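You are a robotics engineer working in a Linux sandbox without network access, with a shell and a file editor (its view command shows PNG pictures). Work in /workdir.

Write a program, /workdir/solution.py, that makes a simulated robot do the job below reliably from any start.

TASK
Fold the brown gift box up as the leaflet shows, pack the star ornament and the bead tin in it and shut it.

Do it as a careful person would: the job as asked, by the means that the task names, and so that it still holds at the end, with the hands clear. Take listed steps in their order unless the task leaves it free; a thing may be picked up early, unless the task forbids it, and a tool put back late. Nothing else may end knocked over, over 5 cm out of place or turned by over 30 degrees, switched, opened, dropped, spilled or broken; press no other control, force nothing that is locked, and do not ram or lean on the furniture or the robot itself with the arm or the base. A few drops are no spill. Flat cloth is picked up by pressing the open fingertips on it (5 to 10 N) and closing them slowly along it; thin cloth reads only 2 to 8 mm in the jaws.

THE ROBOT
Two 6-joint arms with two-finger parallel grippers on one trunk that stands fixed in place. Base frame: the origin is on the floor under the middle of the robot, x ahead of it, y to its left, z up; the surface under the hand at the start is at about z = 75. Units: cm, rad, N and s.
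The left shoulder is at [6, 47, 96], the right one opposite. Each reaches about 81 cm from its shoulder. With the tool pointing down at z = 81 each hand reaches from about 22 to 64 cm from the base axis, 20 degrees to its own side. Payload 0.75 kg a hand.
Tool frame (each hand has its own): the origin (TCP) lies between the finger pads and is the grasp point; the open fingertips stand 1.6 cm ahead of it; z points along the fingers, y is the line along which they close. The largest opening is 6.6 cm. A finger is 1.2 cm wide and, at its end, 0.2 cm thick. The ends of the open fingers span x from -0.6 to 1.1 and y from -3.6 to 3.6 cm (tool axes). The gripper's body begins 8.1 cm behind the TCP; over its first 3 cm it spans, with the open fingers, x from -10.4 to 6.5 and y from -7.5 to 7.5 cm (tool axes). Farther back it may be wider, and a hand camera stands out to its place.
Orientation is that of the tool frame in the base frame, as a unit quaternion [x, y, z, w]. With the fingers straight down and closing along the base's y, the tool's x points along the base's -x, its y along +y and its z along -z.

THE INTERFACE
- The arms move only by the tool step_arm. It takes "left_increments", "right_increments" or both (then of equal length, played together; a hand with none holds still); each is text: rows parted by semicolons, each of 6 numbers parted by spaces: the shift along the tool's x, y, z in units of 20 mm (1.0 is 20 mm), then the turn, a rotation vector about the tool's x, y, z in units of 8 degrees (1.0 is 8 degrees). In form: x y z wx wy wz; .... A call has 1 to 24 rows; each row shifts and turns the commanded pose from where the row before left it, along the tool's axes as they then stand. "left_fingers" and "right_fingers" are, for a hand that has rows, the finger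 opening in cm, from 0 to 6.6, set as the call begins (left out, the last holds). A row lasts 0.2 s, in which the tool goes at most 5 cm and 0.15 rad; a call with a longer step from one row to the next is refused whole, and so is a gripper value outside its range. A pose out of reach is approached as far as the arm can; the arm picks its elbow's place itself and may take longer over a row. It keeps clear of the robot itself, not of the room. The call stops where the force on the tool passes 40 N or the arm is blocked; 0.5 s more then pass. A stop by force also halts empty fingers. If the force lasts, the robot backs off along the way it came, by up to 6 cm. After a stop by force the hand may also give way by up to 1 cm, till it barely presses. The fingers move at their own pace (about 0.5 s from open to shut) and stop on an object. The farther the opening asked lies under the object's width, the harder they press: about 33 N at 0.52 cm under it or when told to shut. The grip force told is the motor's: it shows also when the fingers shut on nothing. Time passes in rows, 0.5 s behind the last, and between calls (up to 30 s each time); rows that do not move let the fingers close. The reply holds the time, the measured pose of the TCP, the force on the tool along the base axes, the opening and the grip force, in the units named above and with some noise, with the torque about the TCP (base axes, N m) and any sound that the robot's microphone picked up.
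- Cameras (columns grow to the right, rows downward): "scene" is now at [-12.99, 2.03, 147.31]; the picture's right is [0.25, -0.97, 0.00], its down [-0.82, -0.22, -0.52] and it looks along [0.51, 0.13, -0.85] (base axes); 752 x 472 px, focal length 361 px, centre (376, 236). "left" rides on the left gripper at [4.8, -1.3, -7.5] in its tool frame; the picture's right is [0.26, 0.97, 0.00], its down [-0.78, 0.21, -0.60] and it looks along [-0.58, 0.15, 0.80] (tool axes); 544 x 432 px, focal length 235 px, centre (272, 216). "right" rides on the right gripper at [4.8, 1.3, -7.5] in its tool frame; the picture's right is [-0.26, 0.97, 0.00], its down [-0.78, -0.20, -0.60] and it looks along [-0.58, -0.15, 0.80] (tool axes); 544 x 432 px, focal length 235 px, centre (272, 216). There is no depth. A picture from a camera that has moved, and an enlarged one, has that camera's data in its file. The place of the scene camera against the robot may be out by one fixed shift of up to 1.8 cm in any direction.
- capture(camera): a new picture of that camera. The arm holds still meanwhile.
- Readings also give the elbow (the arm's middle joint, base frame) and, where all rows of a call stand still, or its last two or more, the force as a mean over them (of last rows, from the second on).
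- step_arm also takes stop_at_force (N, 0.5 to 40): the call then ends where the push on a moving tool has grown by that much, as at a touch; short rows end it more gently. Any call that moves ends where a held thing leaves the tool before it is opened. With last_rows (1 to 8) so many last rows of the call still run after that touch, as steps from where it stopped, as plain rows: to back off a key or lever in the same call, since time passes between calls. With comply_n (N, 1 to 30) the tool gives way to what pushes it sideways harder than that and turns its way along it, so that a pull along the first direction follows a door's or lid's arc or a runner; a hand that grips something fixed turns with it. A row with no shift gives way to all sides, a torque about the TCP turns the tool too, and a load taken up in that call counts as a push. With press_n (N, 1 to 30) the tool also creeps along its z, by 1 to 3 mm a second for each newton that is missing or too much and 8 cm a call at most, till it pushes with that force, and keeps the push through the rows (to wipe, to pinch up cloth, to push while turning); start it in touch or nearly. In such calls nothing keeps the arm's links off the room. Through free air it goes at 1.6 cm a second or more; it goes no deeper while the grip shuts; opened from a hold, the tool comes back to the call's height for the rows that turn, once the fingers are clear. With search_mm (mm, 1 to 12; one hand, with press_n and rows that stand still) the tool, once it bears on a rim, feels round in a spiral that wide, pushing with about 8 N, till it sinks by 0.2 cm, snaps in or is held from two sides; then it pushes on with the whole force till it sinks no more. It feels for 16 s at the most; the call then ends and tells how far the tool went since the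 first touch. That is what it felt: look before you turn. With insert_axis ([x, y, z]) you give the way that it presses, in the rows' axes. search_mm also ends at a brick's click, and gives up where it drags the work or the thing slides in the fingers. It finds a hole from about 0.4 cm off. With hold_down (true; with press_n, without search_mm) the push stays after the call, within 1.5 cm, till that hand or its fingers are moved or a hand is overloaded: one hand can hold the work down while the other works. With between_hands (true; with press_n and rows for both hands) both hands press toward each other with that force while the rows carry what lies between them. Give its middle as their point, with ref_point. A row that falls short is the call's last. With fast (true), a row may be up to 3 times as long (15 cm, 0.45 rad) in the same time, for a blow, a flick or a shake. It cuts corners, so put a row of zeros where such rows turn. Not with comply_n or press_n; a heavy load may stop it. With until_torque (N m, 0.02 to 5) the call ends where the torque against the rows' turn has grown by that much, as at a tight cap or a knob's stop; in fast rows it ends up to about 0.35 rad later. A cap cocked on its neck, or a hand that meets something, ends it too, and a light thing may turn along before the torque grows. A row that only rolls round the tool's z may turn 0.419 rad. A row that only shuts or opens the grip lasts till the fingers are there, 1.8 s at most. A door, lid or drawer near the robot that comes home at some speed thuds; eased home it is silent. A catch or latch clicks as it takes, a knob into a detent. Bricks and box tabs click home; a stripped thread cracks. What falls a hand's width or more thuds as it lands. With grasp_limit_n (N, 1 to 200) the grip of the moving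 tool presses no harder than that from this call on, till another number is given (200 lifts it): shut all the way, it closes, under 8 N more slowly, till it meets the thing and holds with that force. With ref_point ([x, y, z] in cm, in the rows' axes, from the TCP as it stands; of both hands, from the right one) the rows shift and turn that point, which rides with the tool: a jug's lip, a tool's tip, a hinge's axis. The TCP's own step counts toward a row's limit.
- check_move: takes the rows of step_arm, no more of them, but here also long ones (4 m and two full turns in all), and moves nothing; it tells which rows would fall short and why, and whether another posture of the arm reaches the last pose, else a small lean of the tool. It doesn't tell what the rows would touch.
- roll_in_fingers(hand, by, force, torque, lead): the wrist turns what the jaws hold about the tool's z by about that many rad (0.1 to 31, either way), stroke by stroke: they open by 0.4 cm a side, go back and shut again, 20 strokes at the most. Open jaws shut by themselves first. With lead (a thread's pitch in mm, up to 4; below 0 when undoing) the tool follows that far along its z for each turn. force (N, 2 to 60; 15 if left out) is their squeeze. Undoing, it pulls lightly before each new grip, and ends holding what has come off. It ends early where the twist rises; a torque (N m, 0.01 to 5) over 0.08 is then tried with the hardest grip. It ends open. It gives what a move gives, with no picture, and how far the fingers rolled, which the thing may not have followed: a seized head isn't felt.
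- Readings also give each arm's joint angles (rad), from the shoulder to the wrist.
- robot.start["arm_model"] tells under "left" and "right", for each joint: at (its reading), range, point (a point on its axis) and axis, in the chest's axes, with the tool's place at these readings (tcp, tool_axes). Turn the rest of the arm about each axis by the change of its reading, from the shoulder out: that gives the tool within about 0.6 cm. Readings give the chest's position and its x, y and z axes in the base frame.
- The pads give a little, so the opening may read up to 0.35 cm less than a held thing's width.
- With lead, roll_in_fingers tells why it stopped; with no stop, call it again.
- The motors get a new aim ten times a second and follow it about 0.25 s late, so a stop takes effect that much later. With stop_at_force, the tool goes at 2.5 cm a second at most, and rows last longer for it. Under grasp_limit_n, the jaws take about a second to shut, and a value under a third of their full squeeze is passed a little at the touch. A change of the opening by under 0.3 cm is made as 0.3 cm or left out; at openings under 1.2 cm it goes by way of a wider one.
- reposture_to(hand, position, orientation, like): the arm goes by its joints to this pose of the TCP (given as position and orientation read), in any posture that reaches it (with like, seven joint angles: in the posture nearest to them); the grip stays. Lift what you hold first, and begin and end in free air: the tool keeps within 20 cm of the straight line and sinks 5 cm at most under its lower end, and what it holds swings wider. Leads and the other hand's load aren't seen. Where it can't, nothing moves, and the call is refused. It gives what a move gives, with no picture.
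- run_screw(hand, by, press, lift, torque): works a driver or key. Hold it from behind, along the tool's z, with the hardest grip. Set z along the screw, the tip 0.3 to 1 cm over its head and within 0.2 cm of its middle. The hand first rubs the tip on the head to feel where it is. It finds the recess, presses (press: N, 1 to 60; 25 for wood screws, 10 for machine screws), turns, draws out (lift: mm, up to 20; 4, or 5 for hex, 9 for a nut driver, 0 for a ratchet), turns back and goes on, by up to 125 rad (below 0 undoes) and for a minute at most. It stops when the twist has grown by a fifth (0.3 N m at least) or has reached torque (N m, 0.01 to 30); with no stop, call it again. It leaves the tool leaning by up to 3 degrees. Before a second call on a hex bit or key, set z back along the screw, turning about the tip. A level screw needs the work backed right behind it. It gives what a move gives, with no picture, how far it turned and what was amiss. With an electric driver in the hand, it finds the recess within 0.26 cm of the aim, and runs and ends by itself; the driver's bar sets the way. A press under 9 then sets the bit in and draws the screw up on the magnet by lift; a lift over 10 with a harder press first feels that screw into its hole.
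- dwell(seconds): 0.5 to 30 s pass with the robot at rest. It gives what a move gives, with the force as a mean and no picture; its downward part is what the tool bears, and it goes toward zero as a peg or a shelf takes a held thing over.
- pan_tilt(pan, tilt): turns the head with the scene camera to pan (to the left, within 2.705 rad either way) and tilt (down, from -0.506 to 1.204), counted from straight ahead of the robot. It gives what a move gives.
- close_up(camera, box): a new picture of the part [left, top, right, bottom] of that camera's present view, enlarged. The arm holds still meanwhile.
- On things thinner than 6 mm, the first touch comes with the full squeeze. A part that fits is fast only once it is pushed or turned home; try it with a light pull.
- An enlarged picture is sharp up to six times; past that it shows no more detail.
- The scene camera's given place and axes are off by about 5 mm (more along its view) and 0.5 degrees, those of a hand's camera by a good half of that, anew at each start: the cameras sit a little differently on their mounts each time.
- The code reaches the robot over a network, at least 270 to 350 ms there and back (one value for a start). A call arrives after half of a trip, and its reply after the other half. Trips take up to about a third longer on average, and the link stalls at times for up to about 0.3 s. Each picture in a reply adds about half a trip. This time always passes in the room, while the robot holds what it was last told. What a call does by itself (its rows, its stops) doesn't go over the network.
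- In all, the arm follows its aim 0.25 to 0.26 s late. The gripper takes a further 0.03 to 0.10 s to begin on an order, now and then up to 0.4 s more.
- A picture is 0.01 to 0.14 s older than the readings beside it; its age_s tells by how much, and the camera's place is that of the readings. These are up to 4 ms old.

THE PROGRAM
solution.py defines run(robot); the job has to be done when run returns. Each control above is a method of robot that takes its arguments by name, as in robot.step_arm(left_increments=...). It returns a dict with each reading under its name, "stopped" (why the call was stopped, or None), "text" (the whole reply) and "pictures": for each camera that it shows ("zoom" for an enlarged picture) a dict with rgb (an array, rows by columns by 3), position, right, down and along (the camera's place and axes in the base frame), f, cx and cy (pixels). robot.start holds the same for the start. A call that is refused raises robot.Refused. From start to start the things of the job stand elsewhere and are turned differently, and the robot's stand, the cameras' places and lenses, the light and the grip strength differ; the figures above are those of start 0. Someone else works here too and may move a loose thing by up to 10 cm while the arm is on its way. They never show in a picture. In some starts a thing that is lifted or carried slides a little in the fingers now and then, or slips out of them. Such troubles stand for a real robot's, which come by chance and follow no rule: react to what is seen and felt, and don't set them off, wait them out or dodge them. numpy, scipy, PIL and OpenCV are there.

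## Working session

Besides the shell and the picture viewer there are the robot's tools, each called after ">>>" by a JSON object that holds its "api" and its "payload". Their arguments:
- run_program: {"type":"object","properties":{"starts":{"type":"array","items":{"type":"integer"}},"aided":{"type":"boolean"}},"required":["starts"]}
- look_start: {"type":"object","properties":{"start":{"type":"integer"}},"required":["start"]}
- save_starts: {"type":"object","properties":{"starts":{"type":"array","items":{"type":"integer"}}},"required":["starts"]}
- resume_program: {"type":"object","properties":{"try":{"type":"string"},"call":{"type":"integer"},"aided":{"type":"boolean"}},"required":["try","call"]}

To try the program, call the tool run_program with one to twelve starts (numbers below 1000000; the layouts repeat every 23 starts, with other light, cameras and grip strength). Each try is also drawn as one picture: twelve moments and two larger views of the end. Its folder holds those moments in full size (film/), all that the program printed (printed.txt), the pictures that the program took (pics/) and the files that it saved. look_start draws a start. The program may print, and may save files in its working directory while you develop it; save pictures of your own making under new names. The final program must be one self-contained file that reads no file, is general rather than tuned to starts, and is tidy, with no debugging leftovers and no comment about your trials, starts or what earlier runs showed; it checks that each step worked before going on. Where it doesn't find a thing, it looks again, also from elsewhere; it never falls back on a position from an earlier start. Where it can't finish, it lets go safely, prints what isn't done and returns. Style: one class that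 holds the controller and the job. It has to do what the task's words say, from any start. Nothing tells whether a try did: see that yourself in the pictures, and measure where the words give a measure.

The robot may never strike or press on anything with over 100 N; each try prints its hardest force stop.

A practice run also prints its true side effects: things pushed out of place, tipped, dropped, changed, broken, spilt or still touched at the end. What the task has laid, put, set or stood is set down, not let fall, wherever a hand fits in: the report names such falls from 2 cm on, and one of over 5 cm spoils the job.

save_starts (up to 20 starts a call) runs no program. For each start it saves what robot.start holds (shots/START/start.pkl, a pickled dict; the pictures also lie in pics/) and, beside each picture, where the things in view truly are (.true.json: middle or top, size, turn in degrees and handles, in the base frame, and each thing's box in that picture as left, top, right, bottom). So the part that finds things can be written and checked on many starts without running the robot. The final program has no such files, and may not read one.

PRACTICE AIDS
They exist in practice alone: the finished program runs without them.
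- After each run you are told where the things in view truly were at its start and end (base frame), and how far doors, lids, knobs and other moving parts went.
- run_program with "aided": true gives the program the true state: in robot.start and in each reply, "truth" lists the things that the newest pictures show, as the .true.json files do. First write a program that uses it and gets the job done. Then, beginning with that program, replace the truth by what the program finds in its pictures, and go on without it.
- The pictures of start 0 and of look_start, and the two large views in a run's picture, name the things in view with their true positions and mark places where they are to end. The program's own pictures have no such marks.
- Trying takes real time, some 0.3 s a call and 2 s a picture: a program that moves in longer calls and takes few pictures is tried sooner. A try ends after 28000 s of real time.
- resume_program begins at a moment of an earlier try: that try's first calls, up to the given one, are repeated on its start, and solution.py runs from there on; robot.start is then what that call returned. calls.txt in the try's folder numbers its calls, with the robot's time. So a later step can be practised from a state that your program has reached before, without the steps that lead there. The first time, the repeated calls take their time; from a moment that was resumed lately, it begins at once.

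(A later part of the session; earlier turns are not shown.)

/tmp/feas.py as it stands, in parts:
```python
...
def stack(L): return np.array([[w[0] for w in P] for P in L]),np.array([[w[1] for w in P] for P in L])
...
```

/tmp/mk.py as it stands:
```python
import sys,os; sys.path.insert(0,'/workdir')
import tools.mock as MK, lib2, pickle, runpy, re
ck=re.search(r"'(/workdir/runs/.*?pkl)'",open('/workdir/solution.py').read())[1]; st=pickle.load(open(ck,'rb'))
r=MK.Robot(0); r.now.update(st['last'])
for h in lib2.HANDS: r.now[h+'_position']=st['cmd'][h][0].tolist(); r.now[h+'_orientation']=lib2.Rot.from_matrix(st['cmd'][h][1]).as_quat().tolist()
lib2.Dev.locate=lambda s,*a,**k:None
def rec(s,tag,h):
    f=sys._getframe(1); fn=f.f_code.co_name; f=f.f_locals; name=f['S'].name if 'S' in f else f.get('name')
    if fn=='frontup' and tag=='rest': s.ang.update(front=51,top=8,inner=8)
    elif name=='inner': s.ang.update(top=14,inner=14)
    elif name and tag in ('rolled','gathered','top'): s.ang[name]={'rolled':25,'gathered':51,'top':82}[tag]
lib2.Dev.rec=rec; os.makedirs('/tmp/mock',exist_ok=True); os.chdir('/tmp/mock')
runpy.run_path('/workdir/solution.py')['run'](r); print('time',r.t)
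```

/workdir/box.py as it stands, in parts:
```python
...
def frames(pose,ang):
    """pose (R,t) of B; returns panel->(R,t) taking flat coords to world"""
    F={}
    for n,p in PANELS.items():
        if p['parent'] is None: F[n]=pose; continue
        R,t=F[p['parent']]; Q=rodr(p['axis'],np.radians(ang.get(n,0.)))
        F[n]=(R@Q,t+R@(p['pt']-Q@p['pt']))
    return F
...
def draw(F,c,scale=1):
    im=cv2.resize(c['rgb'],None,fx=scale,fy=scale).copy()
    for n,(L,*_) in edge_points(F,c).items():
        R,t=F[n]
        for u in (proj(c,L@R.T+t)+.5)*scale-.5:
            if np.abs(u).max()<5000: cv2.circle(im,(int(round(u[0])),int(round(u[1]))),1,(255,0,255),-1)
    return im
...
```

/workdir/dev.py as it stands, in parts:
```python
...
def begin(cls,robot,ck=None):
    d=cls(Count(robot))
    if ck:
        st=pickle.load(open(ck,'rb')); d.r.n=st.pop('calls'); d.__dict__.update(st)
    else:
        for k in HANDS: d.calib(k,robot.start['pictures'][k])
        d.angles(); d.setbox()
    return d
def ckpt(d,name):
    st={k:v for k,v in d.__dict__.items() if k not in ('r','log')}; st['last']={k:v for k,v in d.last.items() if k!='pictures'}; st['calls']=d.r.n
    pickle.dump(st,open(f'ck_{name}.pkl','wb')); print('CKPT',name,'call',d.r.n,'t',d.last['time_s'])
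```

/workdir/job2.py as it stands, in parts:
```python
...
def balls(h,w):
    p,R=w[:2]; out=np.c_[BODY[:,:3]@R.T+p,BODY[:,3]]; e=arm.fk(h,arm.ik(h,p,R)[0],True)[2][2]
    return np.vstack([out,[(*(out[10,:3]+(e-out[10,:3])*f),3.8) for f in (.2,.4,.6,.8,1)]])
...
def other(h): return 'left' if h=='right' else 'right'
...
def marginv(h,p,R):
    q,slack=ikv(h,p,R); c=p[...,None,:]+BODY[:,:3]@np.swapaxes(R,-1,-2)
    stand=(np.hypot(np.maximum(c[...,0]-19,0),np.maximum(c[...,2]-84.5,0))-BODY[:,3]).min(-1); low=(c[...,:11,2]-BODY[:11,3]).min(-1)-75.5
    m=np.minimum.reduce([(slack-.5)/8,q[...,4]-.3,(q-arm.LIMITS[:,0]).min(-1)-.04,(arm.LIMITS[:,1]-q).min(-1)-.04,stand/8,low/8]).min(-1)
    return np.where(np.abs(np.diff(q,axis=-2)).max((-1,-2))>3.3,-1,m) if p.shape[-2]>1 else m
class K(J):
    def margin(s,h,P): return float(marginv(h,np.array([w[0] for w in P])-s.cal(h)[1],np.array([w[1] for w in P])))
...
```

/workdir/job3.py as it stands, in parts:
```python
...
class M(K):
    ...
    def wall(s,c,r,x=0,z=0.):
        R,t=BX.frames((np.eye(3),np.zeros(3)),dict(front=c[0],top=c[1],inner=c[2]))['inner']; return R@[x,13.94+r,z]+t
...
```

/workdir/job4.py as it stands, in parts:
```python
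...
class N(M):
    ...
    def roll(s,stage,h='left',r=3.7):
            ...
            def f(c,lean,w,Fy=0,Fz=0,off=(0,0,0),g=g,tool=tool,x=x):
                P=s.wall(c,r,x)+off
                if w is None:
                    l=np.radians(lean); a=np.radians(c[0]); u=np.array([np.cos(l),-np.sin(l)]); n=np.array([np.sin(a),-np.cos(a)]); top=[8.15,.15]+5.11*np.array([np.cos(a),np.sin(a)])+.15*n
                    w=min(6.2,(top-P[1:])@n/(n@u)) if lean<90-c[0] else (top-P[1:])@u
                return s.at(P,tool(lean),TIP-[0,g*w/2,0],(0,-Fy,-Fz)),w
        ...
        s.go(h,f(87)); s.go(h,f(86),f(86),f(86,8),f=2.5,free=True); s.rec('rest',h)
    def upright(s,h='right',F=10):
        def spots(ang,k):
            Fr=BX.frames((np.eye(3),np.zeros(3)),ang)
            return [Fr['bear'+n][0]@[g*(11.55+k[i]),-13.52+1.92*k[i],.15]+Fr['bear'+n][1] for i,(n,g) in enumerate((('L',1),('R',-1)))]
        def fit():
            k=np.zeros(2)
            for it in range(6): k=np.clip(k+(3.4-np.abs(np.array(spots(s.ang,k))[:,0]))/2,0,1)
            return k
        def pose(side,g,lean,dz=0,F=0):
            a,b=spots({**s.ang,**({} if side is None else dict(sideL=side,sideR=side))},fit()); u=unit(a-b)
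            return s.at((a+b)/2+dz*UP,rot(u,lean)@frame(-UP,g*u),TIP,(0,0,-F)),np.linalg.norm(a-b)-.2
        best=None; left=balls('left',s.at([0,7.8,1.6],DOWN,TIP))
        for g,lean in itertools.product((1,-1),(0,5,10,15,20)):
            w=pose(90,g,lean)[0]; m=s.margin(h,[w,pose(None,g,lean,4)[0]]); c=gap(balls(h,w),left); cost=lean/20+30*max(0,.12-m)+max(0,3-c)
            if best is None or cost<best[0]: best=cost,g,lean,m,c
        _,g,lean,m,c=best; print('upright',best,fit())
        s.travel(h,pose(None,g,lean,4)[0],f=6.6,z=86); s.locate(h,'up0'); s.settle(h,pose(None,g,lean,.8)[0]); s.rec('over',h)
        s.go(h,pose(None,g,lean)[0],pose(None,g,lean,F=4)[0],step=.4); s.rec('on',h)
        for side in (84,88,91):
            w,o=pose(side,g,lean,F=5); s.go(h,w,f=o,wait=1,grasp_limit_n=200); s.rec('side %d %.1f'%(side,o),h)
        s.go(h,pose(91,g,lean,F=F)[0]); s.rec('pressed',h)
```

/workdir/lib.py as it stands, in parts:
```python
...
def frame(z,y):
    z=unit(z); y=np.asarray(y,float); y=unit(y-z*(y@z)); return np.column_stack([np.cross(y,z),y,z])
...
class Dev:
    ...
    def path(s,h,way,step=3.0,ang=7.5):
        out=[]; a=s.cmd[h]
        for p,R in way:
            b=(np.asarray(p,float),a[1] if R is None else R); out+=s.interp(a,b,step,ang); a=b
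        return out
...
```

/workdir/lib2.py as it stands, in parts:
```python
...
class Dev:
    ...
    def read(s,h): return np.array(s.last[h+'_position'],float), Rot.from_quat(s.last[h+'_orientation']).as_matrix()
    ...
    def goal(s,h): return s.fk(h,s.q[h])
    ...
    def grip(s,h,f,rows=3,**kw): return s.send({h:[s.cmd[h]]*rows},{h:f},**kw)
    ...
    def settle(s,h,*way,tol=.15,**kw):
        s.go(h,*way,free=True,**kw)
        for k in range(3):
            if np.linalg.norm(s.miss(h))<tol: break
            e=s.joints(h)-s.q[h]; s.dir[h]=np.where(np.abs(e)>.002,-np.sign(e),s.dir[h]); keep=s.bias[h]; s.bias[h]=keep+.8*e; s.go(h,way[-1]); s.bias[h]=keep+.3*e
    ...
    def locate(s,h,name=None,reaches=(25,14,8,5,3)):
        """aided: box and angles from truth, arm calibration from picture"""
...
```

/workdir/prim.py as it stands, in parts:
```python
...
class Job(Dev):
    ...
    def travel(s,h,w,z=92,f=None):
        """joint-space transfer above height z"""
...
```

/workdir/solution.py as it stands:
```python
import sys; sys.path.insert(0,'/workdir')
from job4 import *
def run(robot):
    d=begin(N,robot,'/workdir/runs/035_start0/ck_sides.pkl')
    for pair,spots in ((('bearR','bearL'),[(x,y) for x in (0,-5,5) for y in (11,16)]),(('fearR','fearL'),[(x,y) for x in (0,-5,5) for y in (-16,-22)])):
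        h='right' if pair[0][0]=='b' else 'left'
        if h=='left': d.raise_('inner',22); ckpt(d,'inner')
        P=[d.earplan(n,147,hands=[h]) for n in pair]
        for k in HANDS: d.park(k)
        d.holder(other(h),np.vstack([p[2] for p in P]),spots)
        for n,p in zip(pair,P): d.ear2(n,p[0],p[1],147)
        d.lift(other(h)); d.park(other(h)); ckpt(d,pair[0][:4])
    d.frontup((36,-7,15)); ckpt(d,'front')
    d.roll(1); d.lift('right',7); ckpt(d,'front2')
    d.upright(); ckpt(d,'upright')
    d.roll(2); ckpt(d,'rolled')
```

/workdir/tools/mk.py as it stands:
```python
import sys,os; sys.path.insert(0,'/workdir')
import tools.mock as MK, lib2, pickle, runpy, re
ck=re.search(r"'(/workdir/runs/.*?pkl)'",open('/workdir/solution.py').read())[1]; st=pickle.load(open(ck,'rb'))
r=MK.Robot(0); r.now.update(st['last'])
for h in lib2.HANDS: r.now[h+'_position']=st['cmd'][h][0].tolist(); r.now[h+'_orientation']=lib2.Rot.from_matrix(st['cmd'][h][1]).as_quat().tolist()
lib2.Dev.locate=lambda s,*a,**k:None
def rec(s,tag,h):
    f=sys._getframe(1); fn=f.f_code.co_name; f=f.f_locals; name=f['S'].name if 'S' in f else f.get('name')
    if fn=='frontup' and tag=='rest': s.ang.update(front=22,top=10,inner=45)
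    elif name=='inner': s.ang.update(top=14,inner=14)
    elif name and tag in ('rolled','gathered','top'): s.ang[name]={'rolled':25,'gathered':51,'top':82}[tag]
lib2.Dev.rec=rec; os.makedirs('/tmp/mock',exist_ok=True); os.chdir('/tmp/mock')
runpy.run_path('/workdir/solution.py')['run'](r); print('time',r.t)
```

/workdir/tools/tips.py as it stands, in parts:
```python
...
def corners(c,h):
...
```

View /workdir/m.png

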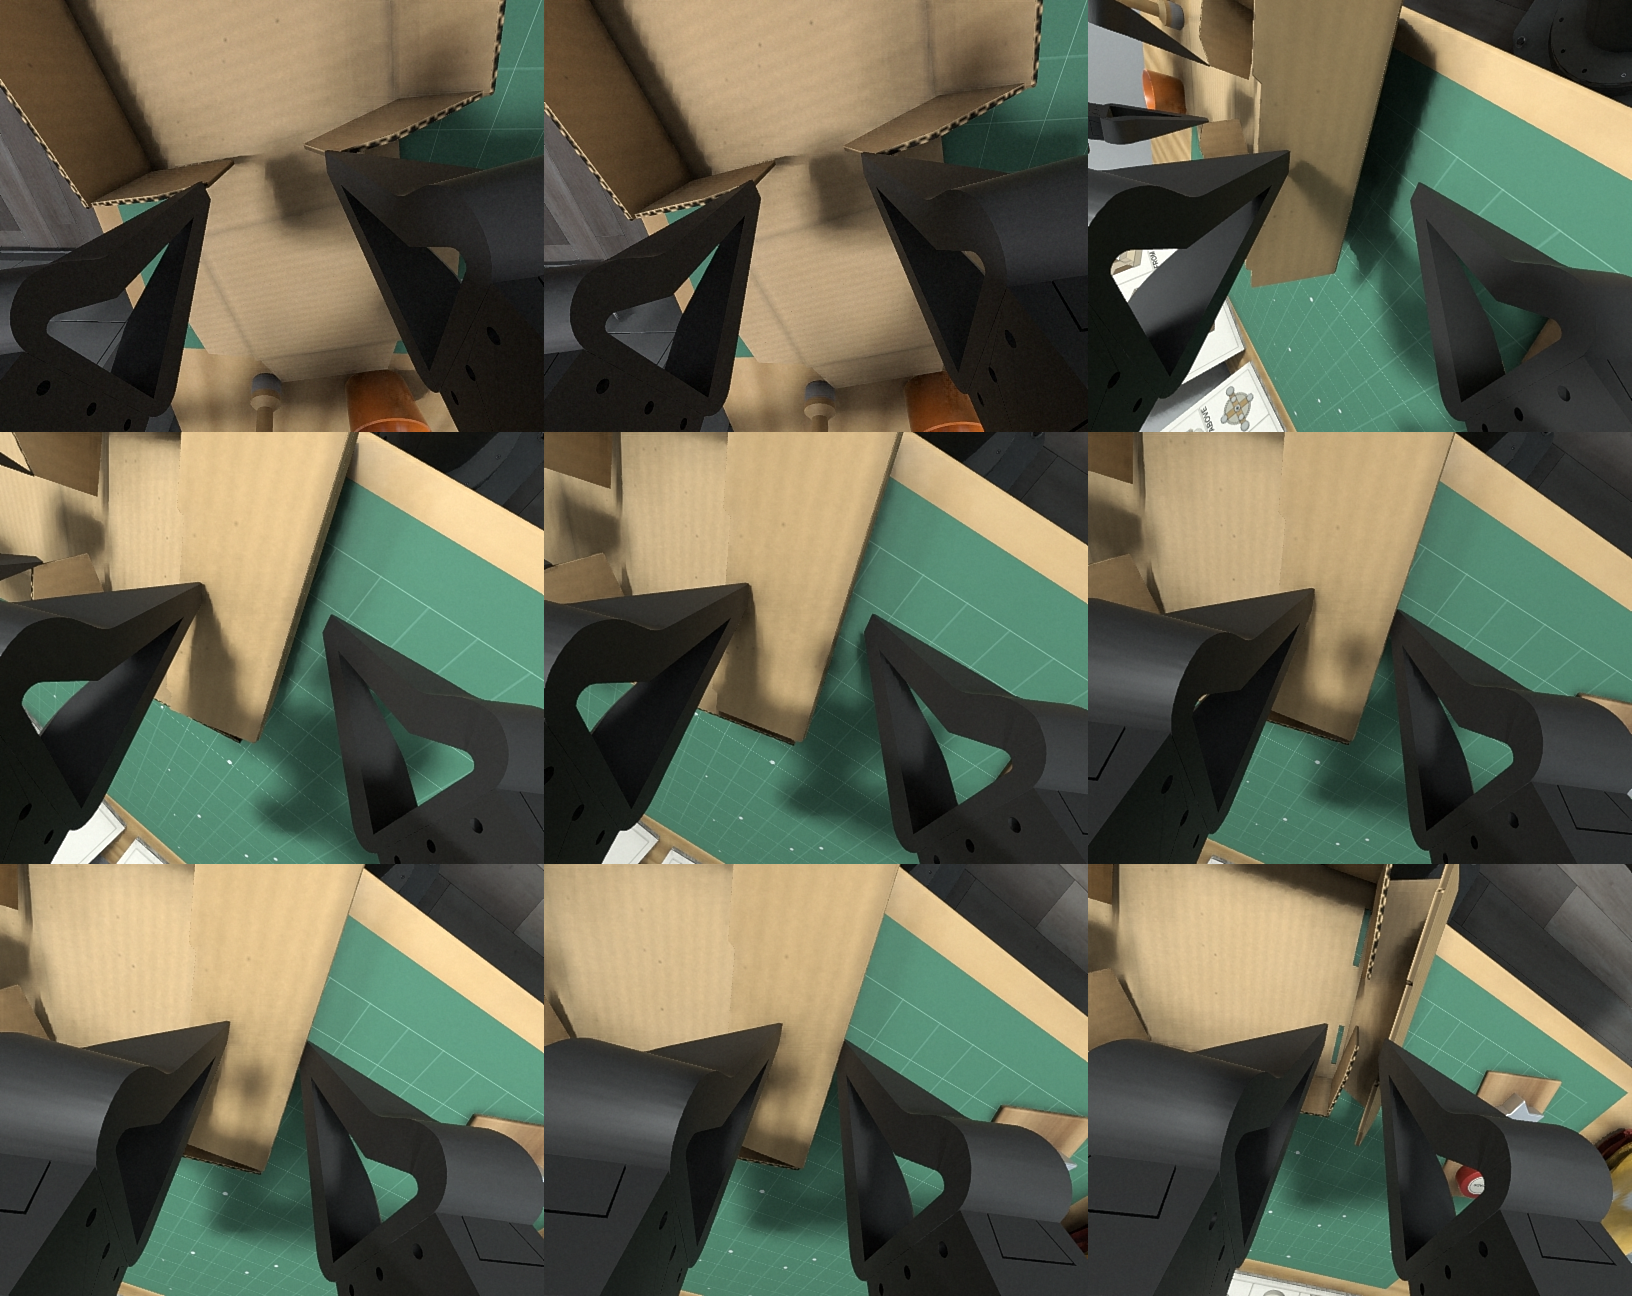

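```bash
cd /workdir; cat > tools/ov.py <<'E'
"""overlay of the model on recorded hand pictures: ov.py run n1 n2 ..."""
import sys,pickle; sys.path.insert(0,'/workdir')
import numpy as np,cv2,box as BX
out=[]
for n in sys.argv[2:]:
    d=pickle.load(open(f'{sys.argv[1]}/r{int(n):02d}.pkl','rb')); c=dict(d['cam'],rgb=cv2.imread(f'{sys.argv[1]}/r{int(n):02d}.png'))
    im=BX.draw(BX.frames(d['B'],d['ang']),c,1.5); cv2.putText(im,d['tag'],(5,20),0,.7,(0,255,255),2); out.append(im)
while len(out)%2: out.append(out[0]*0)
cv2.imwrite('m.png',np.vstack([np.hstack(out[i:i+2]) for i in range(0,len(out),2)]))
E
python tools/ov.py runs/046_start0 30 31 32 35
```

```text
(no output)
```

View /workdir/m.png

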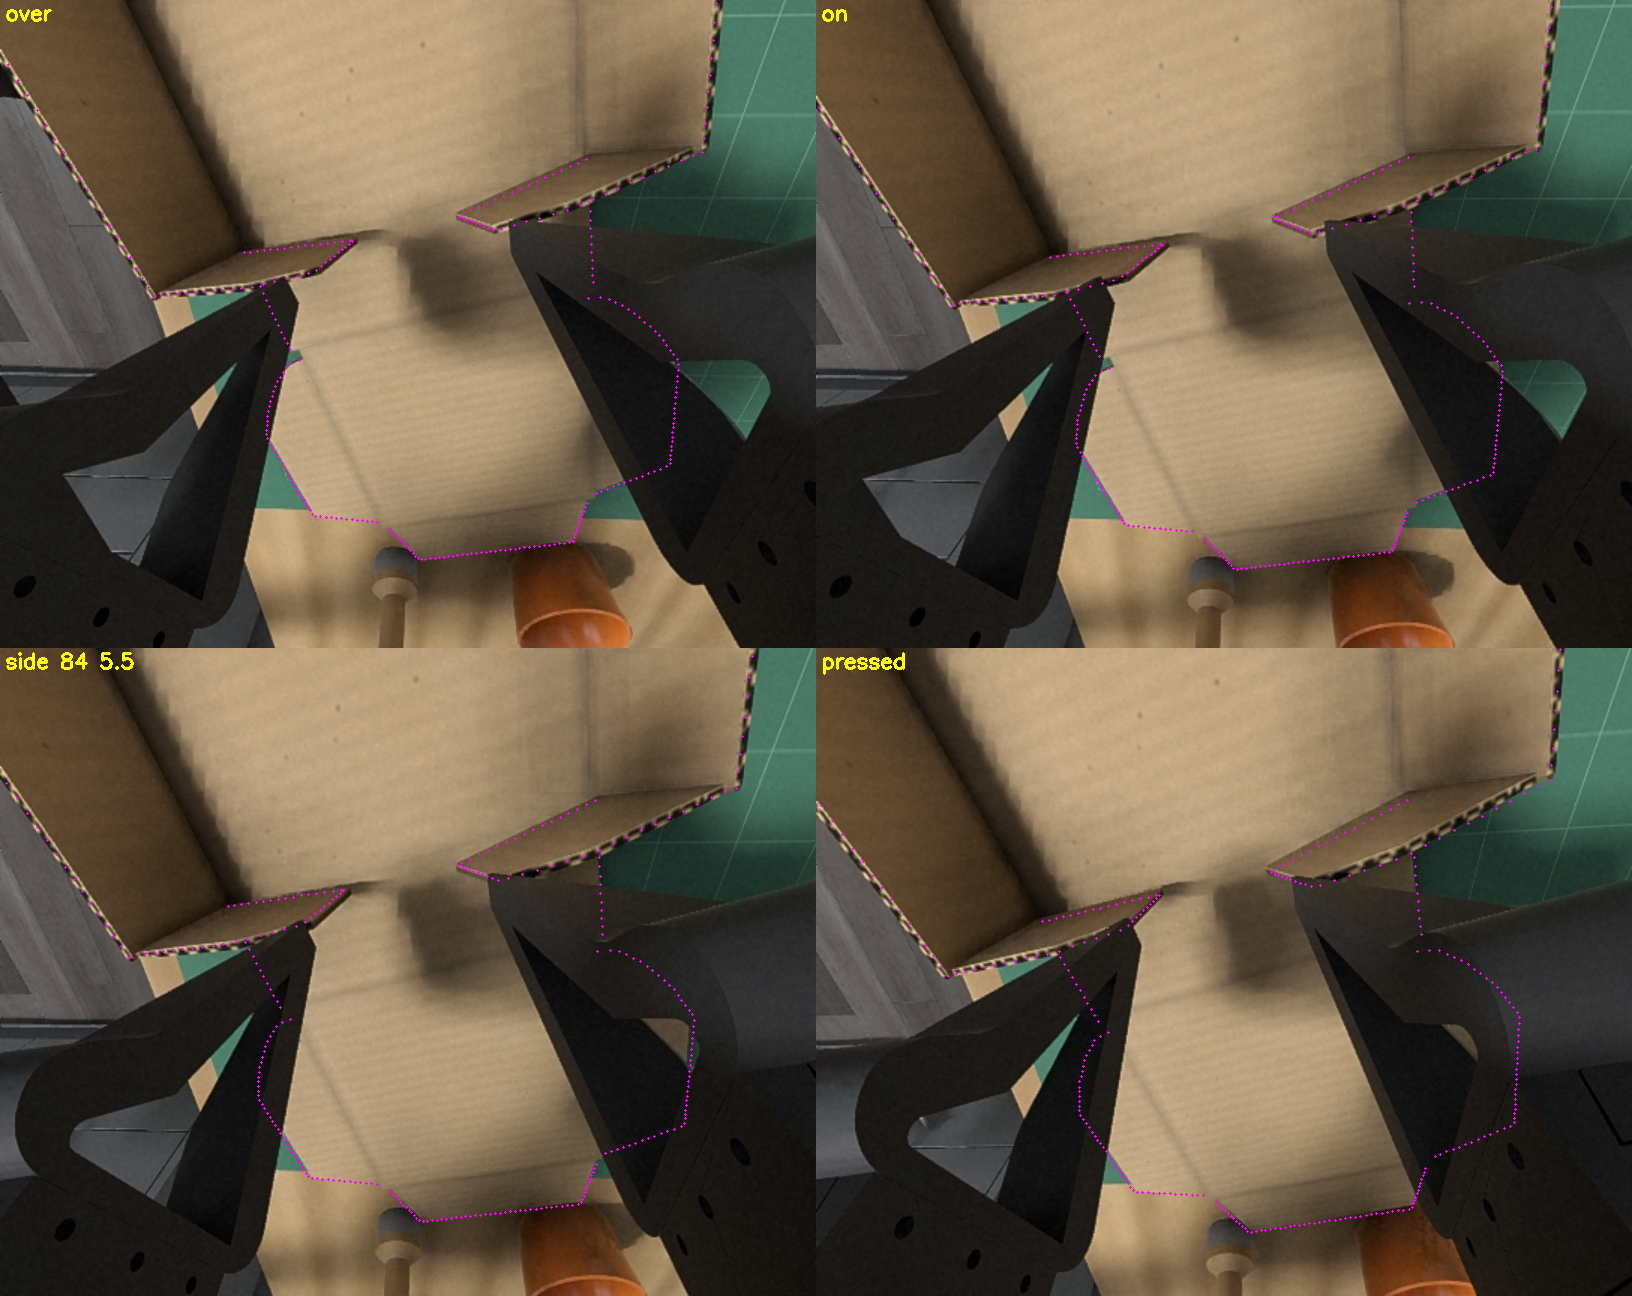

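```bash
cd /workdir; for r in 043 044; do echo == $r; cat runs/${r}_start0/solution.py | tail -n +3 | cut -c1-260; grep -v TEXT runs/${r}_start0/printed.txt | sed -e 's/bear[LR]=[0-9]* //g' -e 's/box \[[^]]*\] -1[0-9.]* 0//' | cut -c1-170; done
```

```text
== 043
def run(robot):
    d=begin(N,robot,'/workdir/runs/042_start0/ck_front.pkl')
    d.roll(); ckpt(d,'rolled')
roll 0.19502377218822037 (1, 10, 0)
up  front=86 top=2 inner=54 sideL=74 fearL=88 sideR=75 fearR=88 op 0.0 25.5 miss [ 0.18 -0.15  0.14]
rest  front=47 top=2 inner=54 sideL=74 fearL=75 sideR=75 fearR=75 op 0.0 25.8 miss [-0.07 -0.07 -0.18]
[50.  2. 55.] 5.6  front=49 top=2 inner=55 sideL=74 fearL=75 sideR=75 fearR=75 op 5.66 0.0 miss [ 0.03  0.2  -0.21]
[64.  4. 62.] 5.6  front=64 top=4 inner=63 sideL=74 fearL=80 sideR=74 fearR=80 op 5.66 0.0 miss [ 0.16  0.14 -0.18]
[74.  6. 74.] 5.6  front=72 top=6 inner=77 sideL=74 fearL=83 sideR=74 fearR=83 op 5.66 0.1 miss [ 0.2   0.26 -0.29]
[78.  8. 88.] 5.6  front=80 top=7 inner=82 sideL=74 fearL=96 sideR=74 fearR=94 op 5.69 0.7 miss [ 0.25 -0.1   0.03]
[ 79.  10. 100.] 3.7  front=87 top=6 inner=85 sideL=76 fearL=106 sideR=76 fearR=104 op 3.9 6.3 miss [ 0.24 -0.52  0.55]
[ 80.  12. 112.] 3.4  front=92 top=5 inner=86 sideL=79 fearL=114 sideR=79 fearR=112 op 3.63 7.6 miss [ 0.24 -0.9   1.07]
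[ 82.  14. 122.] 2.9  front=94 top=5 inner=87 sideL=80 fearL=116 sideR=80 fearR=114 op 3.31 13.1 miss [ 0.26 -0.92  1.67]
[ 85.  18. 130.] 2.3  front=94 top=3 inner=90 sideL=81 fearL=116 sideR=80 fearR=114 op 3.24 28.9 miss [ 0.24 -0.97  2.29]
[ 87  35 125] 1.9  front=93 top=4 inner=90 sideL=81 fearL=116 sideR=81 fearR=114 op 3.16 27.8 miss [ 0.26 -1.09  2.77]
[ 89  60 110] 1.5  front=93 top=7 inner=89 sideL=82 fearL=116 sideR=82 fearR=115 op 3.16 26.4 miss [ 0.26 -1.21  3.2 ]
[90 90 90] 1.0  front=93 top=7 inner=91 sideL=83 fearL=116 sideR=83 fearR=114 op 3.12 33.3 miss [ 0.25 -1.46  3.61]
shut  front=92 top=4 inner=98 sideL=86 fearL=114 sideR=85 fearR=112 op 2.69 33.0 miss [ 0.27 -1.16  3.54]
rest  front=77 top=6 inner=71 sideL=82 fearL=87 sideR=82 fearR=87 op 2.5 0.1 miss [-0.12  1.12 -5.01]
CKPT rolled call 263 t 515.2
== 044
def run(robot):
    d=begin(N,robot,'/workdir/runs/042_start0/ck_front.pkl')
    d.roll(); ckpt(d,'rolled')
roll 0.19502377218822037 (1, 10, 0)
up  front=86 top=2 inner=54 sideL=74 fearL=88 sideR=75 fearR=88 op 0.0 25.7 miss [ 0.04 -0.21  0.12]
rest  front=47 top=2 inner=54 sideL=74 fearL=75 sideR=75 fearR=75 op 0.0 25.4 miss [-0.35  0.13 -0.17]
[50.  2. 55.] 5.6  front=51 top=2 inner=55 sideL=74 fearL=75 sideR=75 fearR=75 op 5.66 0.1 miss [ 0.07  0.07 -0.29]
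[66.  4. 58.] 5.6  front=65 top=3 inner=61 sideL=74 fearL=81 sideR=74 fearR=81 op 5.66 0.0 miss [ 0.18  0.15 -0.22]
[80.  5. 62.] 5.6  front=78 top=5 inner=67 sideL=74 fearL=85 sideR=74 fearR=86 op 5.66 0.2 miss [ 0.15  0.1  -0.22]
[86.  6. 72.] 5.6  front=84 top=6 inner=76 sideL=74 fearL=92 sideR=74 fearR=91 op 5.66 0.0 miss [ 0.22  0.08 -0.24]
[85.  8. 86.] 5.6  front=88 top=6 inner=77 sideL=74 fearL=99 sideR=75 fearR=98 op 5.73 2.8 miss [ 0.25 -0.31  0.36]
[ 81.  10. 100.] 5.6  front=89 top=6 inner=80 sideL=76 fearL=100 sideR=76 fearR=99 op 5.77 4.1 miss [ 0.26 -0.77  0.9 ]
[ 77.  12. 112.] 5.6  front=87 top=6 inner=84 sideL=76 fearL=98 sideR=77 fearR=97 op 5.77 5.1 miss [ 0.23 -1.18  1.39]
[ 76.  14. 124.] 5.6  front=86 top=6 inner=87 sideL=77 fearL=97 sideR=78 fearR=96 op 5.77 5.1 miss [ 0.24 -1.5   1.99]
[ 82.  18. 130.] 2.4  front=91 top=8 inner=94 sideL=81 fearL=97 sideR=81 fearR=96 op 2.5 3.3 miss [ 0.26 -0.59  2.2 ]
[ 87  35 125] 1.9  front=91 top=6 inner=98 sideL=82 fearL=96 sideR=81 fearR=95 op 2.38 16.3 miss [ 0.29 -0.47  2.72]
[ 89  60 110] 1.5  front=91 top=4 inner=104 sideL=82 fearL=94 sideR=82 fearR=94 op 2.11 19.0 miss [ 0.28 -0.49  3.11]
[90 90 90] 1.0  front=91 top=7 inner=102 sideL=82 fearL=95 sideR=82 fearR=95 op 2.3 9.7 miss [0. 0. 0.]
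shut  front=90 top=7 inner=121 sideL=84 fearL=90 sideR=84 fearR=90 op 1.05 33.0 miss [ 0.08  0.31 -0.  ]
rest  front=51 top=8 inner=70 sideL=81 fearL=80 sideR=81 fearR=80 op 2.38 0.0 miss [0.28 0.13 0.03]
CKPT rolled call 269 t 516.1
```

```bash
cd /workdir
python - <<'E'
s=open('job4.py').read()
i=s.index("        s.go(h,pose(None,g,lean)[0],pose(None,g,lean,F=4)[0]")
s=s[:i]+'''        p,R,_=pose(None,g,lean)[0]; D=lambda dz,F:(p-dz*UP,R,(0,0,-F))
        s.go(h,D(0,0),D(0,F),step=.4,wait=1); s.rec('on',h)
        a=(s.ang['sideL']+s.ang['sideR'])/2; n=int(np.ceil((92-a)/3))
        for k in range(1,n+1):
            t=np.radians(92-a)*k/n; s.go(h,D(4.6*t,F),f=6.6-2*4.6*t,wait=1,grasp_limit_n=7); s.rec('close %d'%k,h)
'''
s=s.replace("def upright(s,h='right',F=10)","def upright(s,h='right',F=14)")
open('job4.py','w').write(s)
E
cat > solution.py <<'E'
import sys; sys.path.insert(0,'/workdir')
from job4 import *
def run(robot):
    d=begin(N,robot,'/workdir/runs/046_start0/ck_front2.pkl')
    d.upright(); ckpt(d,'upright')
    d.roll(2); ckpt(d,'rolled')
E
python tools/mk.py 2>&1 | tail -5
```

```text
upright (0.5, 1, 10, 0.5229152360562126, np.float64(3.5607760177185854)) [0.18 0.25]
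CKPT upright call 232 t 460.5
roll 0.19483764306516055 (1, 10, 0)
CKPT rolled call 249 t 460.5
time 37.60000000000001
```

>>> {"api": "resume_program", "payload": {"try": "046_start0", "call": 221, "aided": true}}

```text
start 0: the program ran to its end; ended at 511 s after 47 calls; force stops 0; side effects: gift box right back ear is still touched; gift box left back ear is still touched; picture: runs/047_start0/film.png
truly, at the start (base frame, cm): brown gift box middle [42.7, -3.7, 75.1], turned 168.0 degrees; star ornament middle [35.1, 19.8, 76.4], turned -58.0 degrees; brown gift box inside top [42.7, -3.9, 75.3], turned 168.0 degrees; bead tin middle [43.7, 23.2, 76.4], turned -68.0 degrees; brown gift box right back ear middle [30.6, -12.1, 75.1], turned to 0.0 degrees (shut 90.0, open 0.0); ornament board middle [39.5, 21.5, 75.3], turned -68.0 degrees; brown gift box right side middle [32.7, -1.6, 75.1], turned to -0.0 degrees (shut 90.0, open 0.0); brown gift box right front ear middle [35.0, 8.9, 75.1], turned to -0.0 degrees (shut 90.0, open 0.0); brown gift box back wall middle [40.5, -14.2, 75.1], turned to -0.0 degrees (shut 90.0, open 0.0); brown gift box inner wall middle [46.1, 12.4, 75.1], turned to 0.0 degrees (shut 90.0, open 0.0); brown gift box right lid wing middle [29.4, -22.6, 75.1], turned to 0.0 degrees (shut 90.0, open 0.0); brown gift box wall top middle [45.5, 9.6, 75.1], turned to -0.0 degrees (shut 90.0, open 0.0); brown gift box front wall middle [44.9, 6.8, 75.1], turned to -0.0 degrees (shut 90.0, open 0.0); folded yellow t-shirt middle [40.0, 41.5, 78.1], turned -89.0 degrees; brown gift box lid middle [38.4, -24.2, 75.1], turned to 0.0 degrees (shut 90.0, open 0.0); folded red t-shirt middle [41.0, 41.9, 76.0],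 turned -91.0 degrees
truly, at the end (base frame, cm): brown gift box middle [35.5, -7.1, 75.6], turned -164.0 degrees; star ornament middle [35.0, 20.0, 76.4], turned -60.0 degrees; brown gift box inside top [35.6, -7.3, 75.7], turned -164.0 degrees; bead tin middle [43.7, 23.2, 76.4], turned -70.0 degrees; brown gift box inner wall middle [33.1, 1.5, 81.8], turned to 78.1 degrees (shut 90.0, open 0.0); brown gift box back wall middle [38.5, -17.4, 75.1], turned to 3.0 degrees (shut 90.0, open 0.0); brown gift box right back ear middle [33.2, -16.7, 77.6], turned to 77.0 degrees (shut 90.0, open 0.0); brown gift box left back ear middle [42.6, -14.0, 77.7], turned to 76.2 degrees (shut 90.0, open 0.0); brown gift box wall top middle [32.5, 3.6, 80.5], turned to 24.3 degrees (shut 90.0, open 0.0); brown gift box front wall middle [32.9, 2.2, 78.1], turned to 51.9 degrees (shut 90.0, open 0.0); brown gift box right front ear middle [28.9, -0.9, 78.4], turned to 88.5 degrees (shut 90.0, open 0.0); brown gift box lid middle [41.3, -27.2, 75.1], turned to -0.0 degrees (shut 90.0, open 0.0); brown gift box right side middle [28.3, -9.3, 78.1], turned to 91.5 degrees (shut 90.0, open 0.0); brown gift box left side middle [42.9, -5.1, 78.1], turned to 90.4 degrees (shut 90.0, open 0.0); brown gift box right lid wing middle [32.5, -30.0, 75.2], turned to 0.8 degrees (shut 90.0, open 0.0); brown gift box left lid wing middle [50.2, -25.0, 75.2], turned to 0.6 degrees (shut 90.0, open 0.0)
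truly, parts that move: brown gift box right back ear turns from 90 (shut) to 0 (open) degrees: 0 at the start, -1.2 to 146.7 on the way, 77 at the end; brown gift box right side turns from 90 (shut) to 0 (open) degrees: -0 at the start, -0 to 92 on the way, 91.5 at the end; brown gift box right front ear turns from 90 (shut) to 0 (open) degrees: -0 at the start, -1 to 146.9 on the way, 88.5 at the end; brown gift box back wall turns from 90 (shut) to 0 (open) degrees: -0 at the start, -0.7 to 3.1 on the way, 3 at the end; brown gift box inner wall turns from 90 (shut) to 0 (open) degrees: 0 at the start, 0 to 137.1 on the way, 78.1 at the end; brown gift box right lid wing turns from 90 (shut) to 0 (open) degrees: 0 at the start, 0 to 1 on the way, 0.8 at the end; brown gift box wall top turns from 90 (shut) to 0 (open) degrees: -0 at the start, -0.1 to 49.9 on the way, 24.3 at the end; brown gift box front wall turns from 90 (shut) to 0 (open) degrees: -0 at the start, -0.3 to 90.7 on the way, 51.9 at the end
 0 front=47 top=3 inner=52 sideL=86 fearL=84 bearL=76 sideR=89 fearR=86 bearR=76 op 5.15 0.1 miss [-0.15 -0.74 -0.35]
close 4 box [35.7, -7.4, 75.1] -165.0 0 front=47 top=3 inner=52 sideL=89 fearL=86 bearL=76 sideR=91 fearR=88 bearR=76 op 4.68 0.0 miss [-0.15 -0.72 -0.39]
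close 5 box [35.7, -7.4, 75.2] -165.0 0 front=47 top=3 inner=52 sideL=90 fearL=87 bearL=77 sideR=92 fearR=88 bearR=77 op 4.37 0.0 miss [-0.2  -0.67 -0.28]
CKPT upright call 240 t 480.9
roll 0.19238812132654481 (1, 10, 0)
[50.  3. 52.] 5.6 box [35.7, -7.4, 75.2] -165.0 0 front=50 top=3 inner=52 sideL=90 fearL=87 bearL=77 sideR=92 fearR=89 bearR=77 op 5.58 0.0 miss [0.08 0.02 0.07]
[66.  5. 58.] 5.6 box [35.7, -7.4, 75.2] -165.0 0 front=66 top=3 inner=59 sideL=90 fearL=88 bearL=77 sideR=92 fearR=89 bearR=77 op 5.58 0.1 miss [0.14 0.04 0.08]
[80.  6. 64.] 5.6 box [35.7, -7.4, 75.2] -165.0 0 front=76 top=6 inner=70 sideL=90 fearL=89 bearL=77 sideR=92 fearR=89 bearR=77 op 5.58 0.1 miss [ 0.18  0.3  -0.2 ]
[85.  8. 78.] 5.6 box [35.7, -7.4, 75.1] -165.0 0 front=81 top=8 inner=84 sideL=90 fearL=89 bearL=78 sideR=92 fearR=89 bearR=77 op 5.62 0.5 miss [ 0.23  0.32 -0.33]
[86. 10. 95.] 5.4 box [35.7, -7.4, 75.1] -165.0 0 front=82 top=10 inner=104 sideL=90 fearL=89 bearL=78 sideR=92 fearR=89 bearR=77 op 5.3 0.2 miss [ 0.23  0.39 -0.59]
[ 86.  11. 112.] 3.4 box [35.7, -7.4, 75.1] -165.0 0 front=83 top=11 inner=119 sideL=90 fearL=89 bearL=78 sideR=92 fearR=89 bearR=77 op 3.39 0.5 miss [ 0.25  0.28 -0.54]
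[ 87.  13. 128.] 2.7 box [35.7, -7.4, 75.1] -165.0 0 front=89 top=10 inner=133 sideL=90 fearL=90 bearL=78 sideR=92 fearR=90 bearR=77 op 2.54 0.8 miss [ 0.3   0.06 -0.26]
[ 88.  17. 140.] 1.9 box [35.7, -7.4, 75.1] -165.0 0 front=90 top=17 inner=137 sideL=90 fearL=90 bearL=78 sideR=92 fearR=90 bearR=78 op 1.79 8.6 miss [ 0.3  -0.09  0.17]
[ 89  55 118] 1.3 box [35.7, -7.4, 75.1] -165.0 0 front=91 top=26 inner=134 sideL=90 fearL=90 bearL=78 sideR=92 fearR=90 bearR=77 op 1.56 17.1 miss [ 0.32 -0.26  0.72]
[90 90 90] 1.0 box [35.7, -7.4, 75.1] -165.0 0 front=91 top=37 inner=130 sideL=90 fearL=90 bearL=78 sideR=92 fearR=90 bearR=78 op 1.29 17.6 miss [ 0.3  -0.27  1.07]
shut box [35.7, -7.4, 75.1] -165.0 0 front=91 top=50 inner=126 sideL=90 fearL=90 bearL=78 sideR=92 fearR=90 bearR=78 op 0.97 32.8 miss [ 0.29 -0.1   0.9 ]
rest box [35.5, -7.1, 75.6] -164.0 3 front=52 top=24 inner=78 back=3 sideL=90 fearL=88 bearL=76 sideR=92 fearR=88 bearR=77 op 2.5 0.1 miss [ 0.36  0.07 -0.28]
CKPT rolled call 268 t 510.2
```

```bash
cd /workdir
cat > job5.py <<'E'
from job4 import *
def ballsv(h,p,R):
    c=p[...,None,:]+BODY[:,:3]@np.swapaxes(R,-1,-2); q=ikv(h,p,R)[0]; a=q[...,1]+arm.CRANK
    e=arm.SH[h]+arm.UPPER*np.stack([np.sin(a)*np.cos(q[...,0]),np.sin(a)*np.sin(q[...,0]),np.cos(a)],-1)
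    fore=c[...,10:11,:]+(e[...,None,:]-c[...,10:11,:])*np.array([.2,.4,.6,.8,1])[:,None]
    return np.concatenate([c,fore],-2)
RAD=np.r_[BODY[:,3],[3.8]*5]
class O(N):
    def presses(s,h,spots):
        L=[(P,lean,turn,yaw) for P in spots for lean in (0,15,25,35,45) for turn in range(0,360 if lean else 1,30) for yaw in range(0,360,45)]
        R=np.array([s.B[0]@rot(rot(UP,t)@[1,0,0],l)@frame(-UP,rot(UP,y)@[0,1,0]) for _,l,t,y in L]); p=np.array([s.W(k[0]) for k in L])-R@TIP
        m=marginv(h,np.stack([p,p+3*UP],1)-s.cal(h)[1],np.stack([R,R],1)); ok=m>.08
        return [k for k,o in zip(L,ok) if o],p[ok],R[ok],m[ok]
    def roll2(s,h='left',r=3.7):
        c0=[s.ang[k] for k in ('front','top','inner')]; best=None; a0,t0,i0=c0; o=other(h)
        steps=[((50,t0,i0),45,5.6,0,0),((68,t0+2,58),42,5.6,1,0),((82,t0+3,64),34,5.6,1,1),((87,t0+5,78),24,5.6,0,2),((88,t0+7,95),15,5.4,0,3),((88,t0+8,112),9,None,0,3),((88,t0+10,128),4,None,0,3),((89,t0+14,138),0,None,0,2),((90,35,130),0,None,0,2),((90,55,125),0,None,0,0)]
        L,pp,RR,mm=s.presses(o,[(x,7.65,5.8) for x in (-6,-4,4,6)]); C=np.stack([ballsv(o,pp+k*UP,RR) for k in (0,2.5)],1).reshape(len(L),-1,3); rad=np.tile(RAD,2)
        base=np.array([k[1]/30 for k in L])+30*np.maximum(0,.15-mm)+.1*np.abs(ikv(o,pp,RR)[0][:,5]); hold=balls(o,s.goal(o))
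        for g,phi,x in itertools.product((1,-1),range(-30,31,10),(-5,-2.5,0,2.5,5)):
            tool=lambda lean,g=g,phi=phi:rot([1,0,0],-lean)@rot([0,1,0],phi)@frame(-UP,[0,g,0])
            def f(c,lean,w,Fy=0,Fz=0,off=(0,0,0),g=g,tool=tool,x=x):
                P=s.wall(c,r,x)+off
                if w is None:
                    l=np.radians(lean); a=np.radians(c[0]); u=np.array([np.cos(l),-np.sin(l)]); n=np.array([np.sin(a),-np.cos(a)]); top=[8.15,.15]+5.11*np.array([np.cos(a),np.sin(a)])+.15*n
                    w=min(6.2,(top-P[1:])@n/(n@u)) if lean<90-c[0] else (top-P[1:])@u
                return s.at(P,tool(lean),TIP-[0,g*w/2,0],(0,-Fy,-Fz)),w
            P=[f(*k)[0] for k in steps]; m=s.margin(h,P)
            if m<0: continue
            b=balls(h,P[-1]); G=(np.linalg.norm(C[:,:,None]-b[:,:3],axis=-1)-rad[:,None]-b[:,3]).min((1,2)); c=base+2*np.maximum(0,2.5-G); i=c.argmin()
            cost=c[i]+abs(phi)/30+30*max(0,.12-m)+.1*abs(s.ik(h,*P[0][:2])[0][5])+2*max(0,2.5-gap(b,hold))
            if best is None or cost<best[0]: best=cost,m,f,(g,phi,x,L[i],G[i],mm[i],gap(b,hold)),pp[i],RR[i]
        _,m,f,info,p,R=best; print('roll',m,info)
        s.travel(h,f(*steps[0],off=(0,2.5,.5))[0],f=5.6,z=84); s.locate(h); s.settle(h,f(*steps[0],off=(0,1.2,0))[0])
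        for k in steps:
            w,u=f(*k); s.go(h,w,f=u,step=1,turn=4,grasp_limit_n=200); s.rec('%s %.1f'%(np.round(k[0]),u),h)
        s.grip(h,0,3); s.rec('shut',h); ckpt(s,'shut')
        q,Q=s.goal(o); s.go(o,(q,Q),(q+3*UP,Q),free=True); s.rec('free',h)
        s.travel(o,(p+2.5*UP-6*s.V([0,1,0]),R),f=0,z=85); s.go(o,(p+2.5*UP,R),free=True); s.locate(o,'pr'); s.settle(o,(p+.7*UP,R)); s.rec('over',o); ckpt(s,'over')
        for F in (8,14,20,25): s.go(o,(p-.02*F*UP,R,(0,0,-F)),wait=1); s.rec('F%d'%F,o)
        s.grip(h,1.5,3); s.rec('eased',o); s.grip(h,0,3); s.rec('shut',o)
        s.go(o,(p,R),(p+3*UP,R),free=True); s.rec('up',o)
        s.grip(h,3,3); s.rec('open',o)
E
cat > solution.py <<'E'
import sys; sys.path.insert(0,'/workdir')
from job5 import *
def run(robot):
    d=begin(O,robot,'/workdir/runs/047_start0/ck_upright.pkl')
    d.roll2(); ckpt(d,'rolled')
E
time python tools/mk.py 2>&1 | tail -8
```

```text
TEXT ['taken']
TEXT ['taken']
TEXT ['taken']
TEXT ['taken']
TEXT ['taken']
TEXT ['taken']
CKPT rolled call 272 t 480.9
time 47.599999999999994
real	0m1.435s
user	0m1.231s
sys	0m0.202s
```

```bash
cd /workdir; python tools/mk.py 2>&1 | grep -v taken | tail -8
```

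```text
roll 0.16849549413373313 (1, 10, 5, ((-6, 7.65, 5.8), 0, 0, 135), np.float64(2.9267249493440968), np.float64(0.5004851143224058), np.float64(6.476695436923402))
CKPT shut call 256 t 480.9
CKPT over call 264 t 480.9
CKPT rolled call 272 t 480.9
time 47.599999999999994
```

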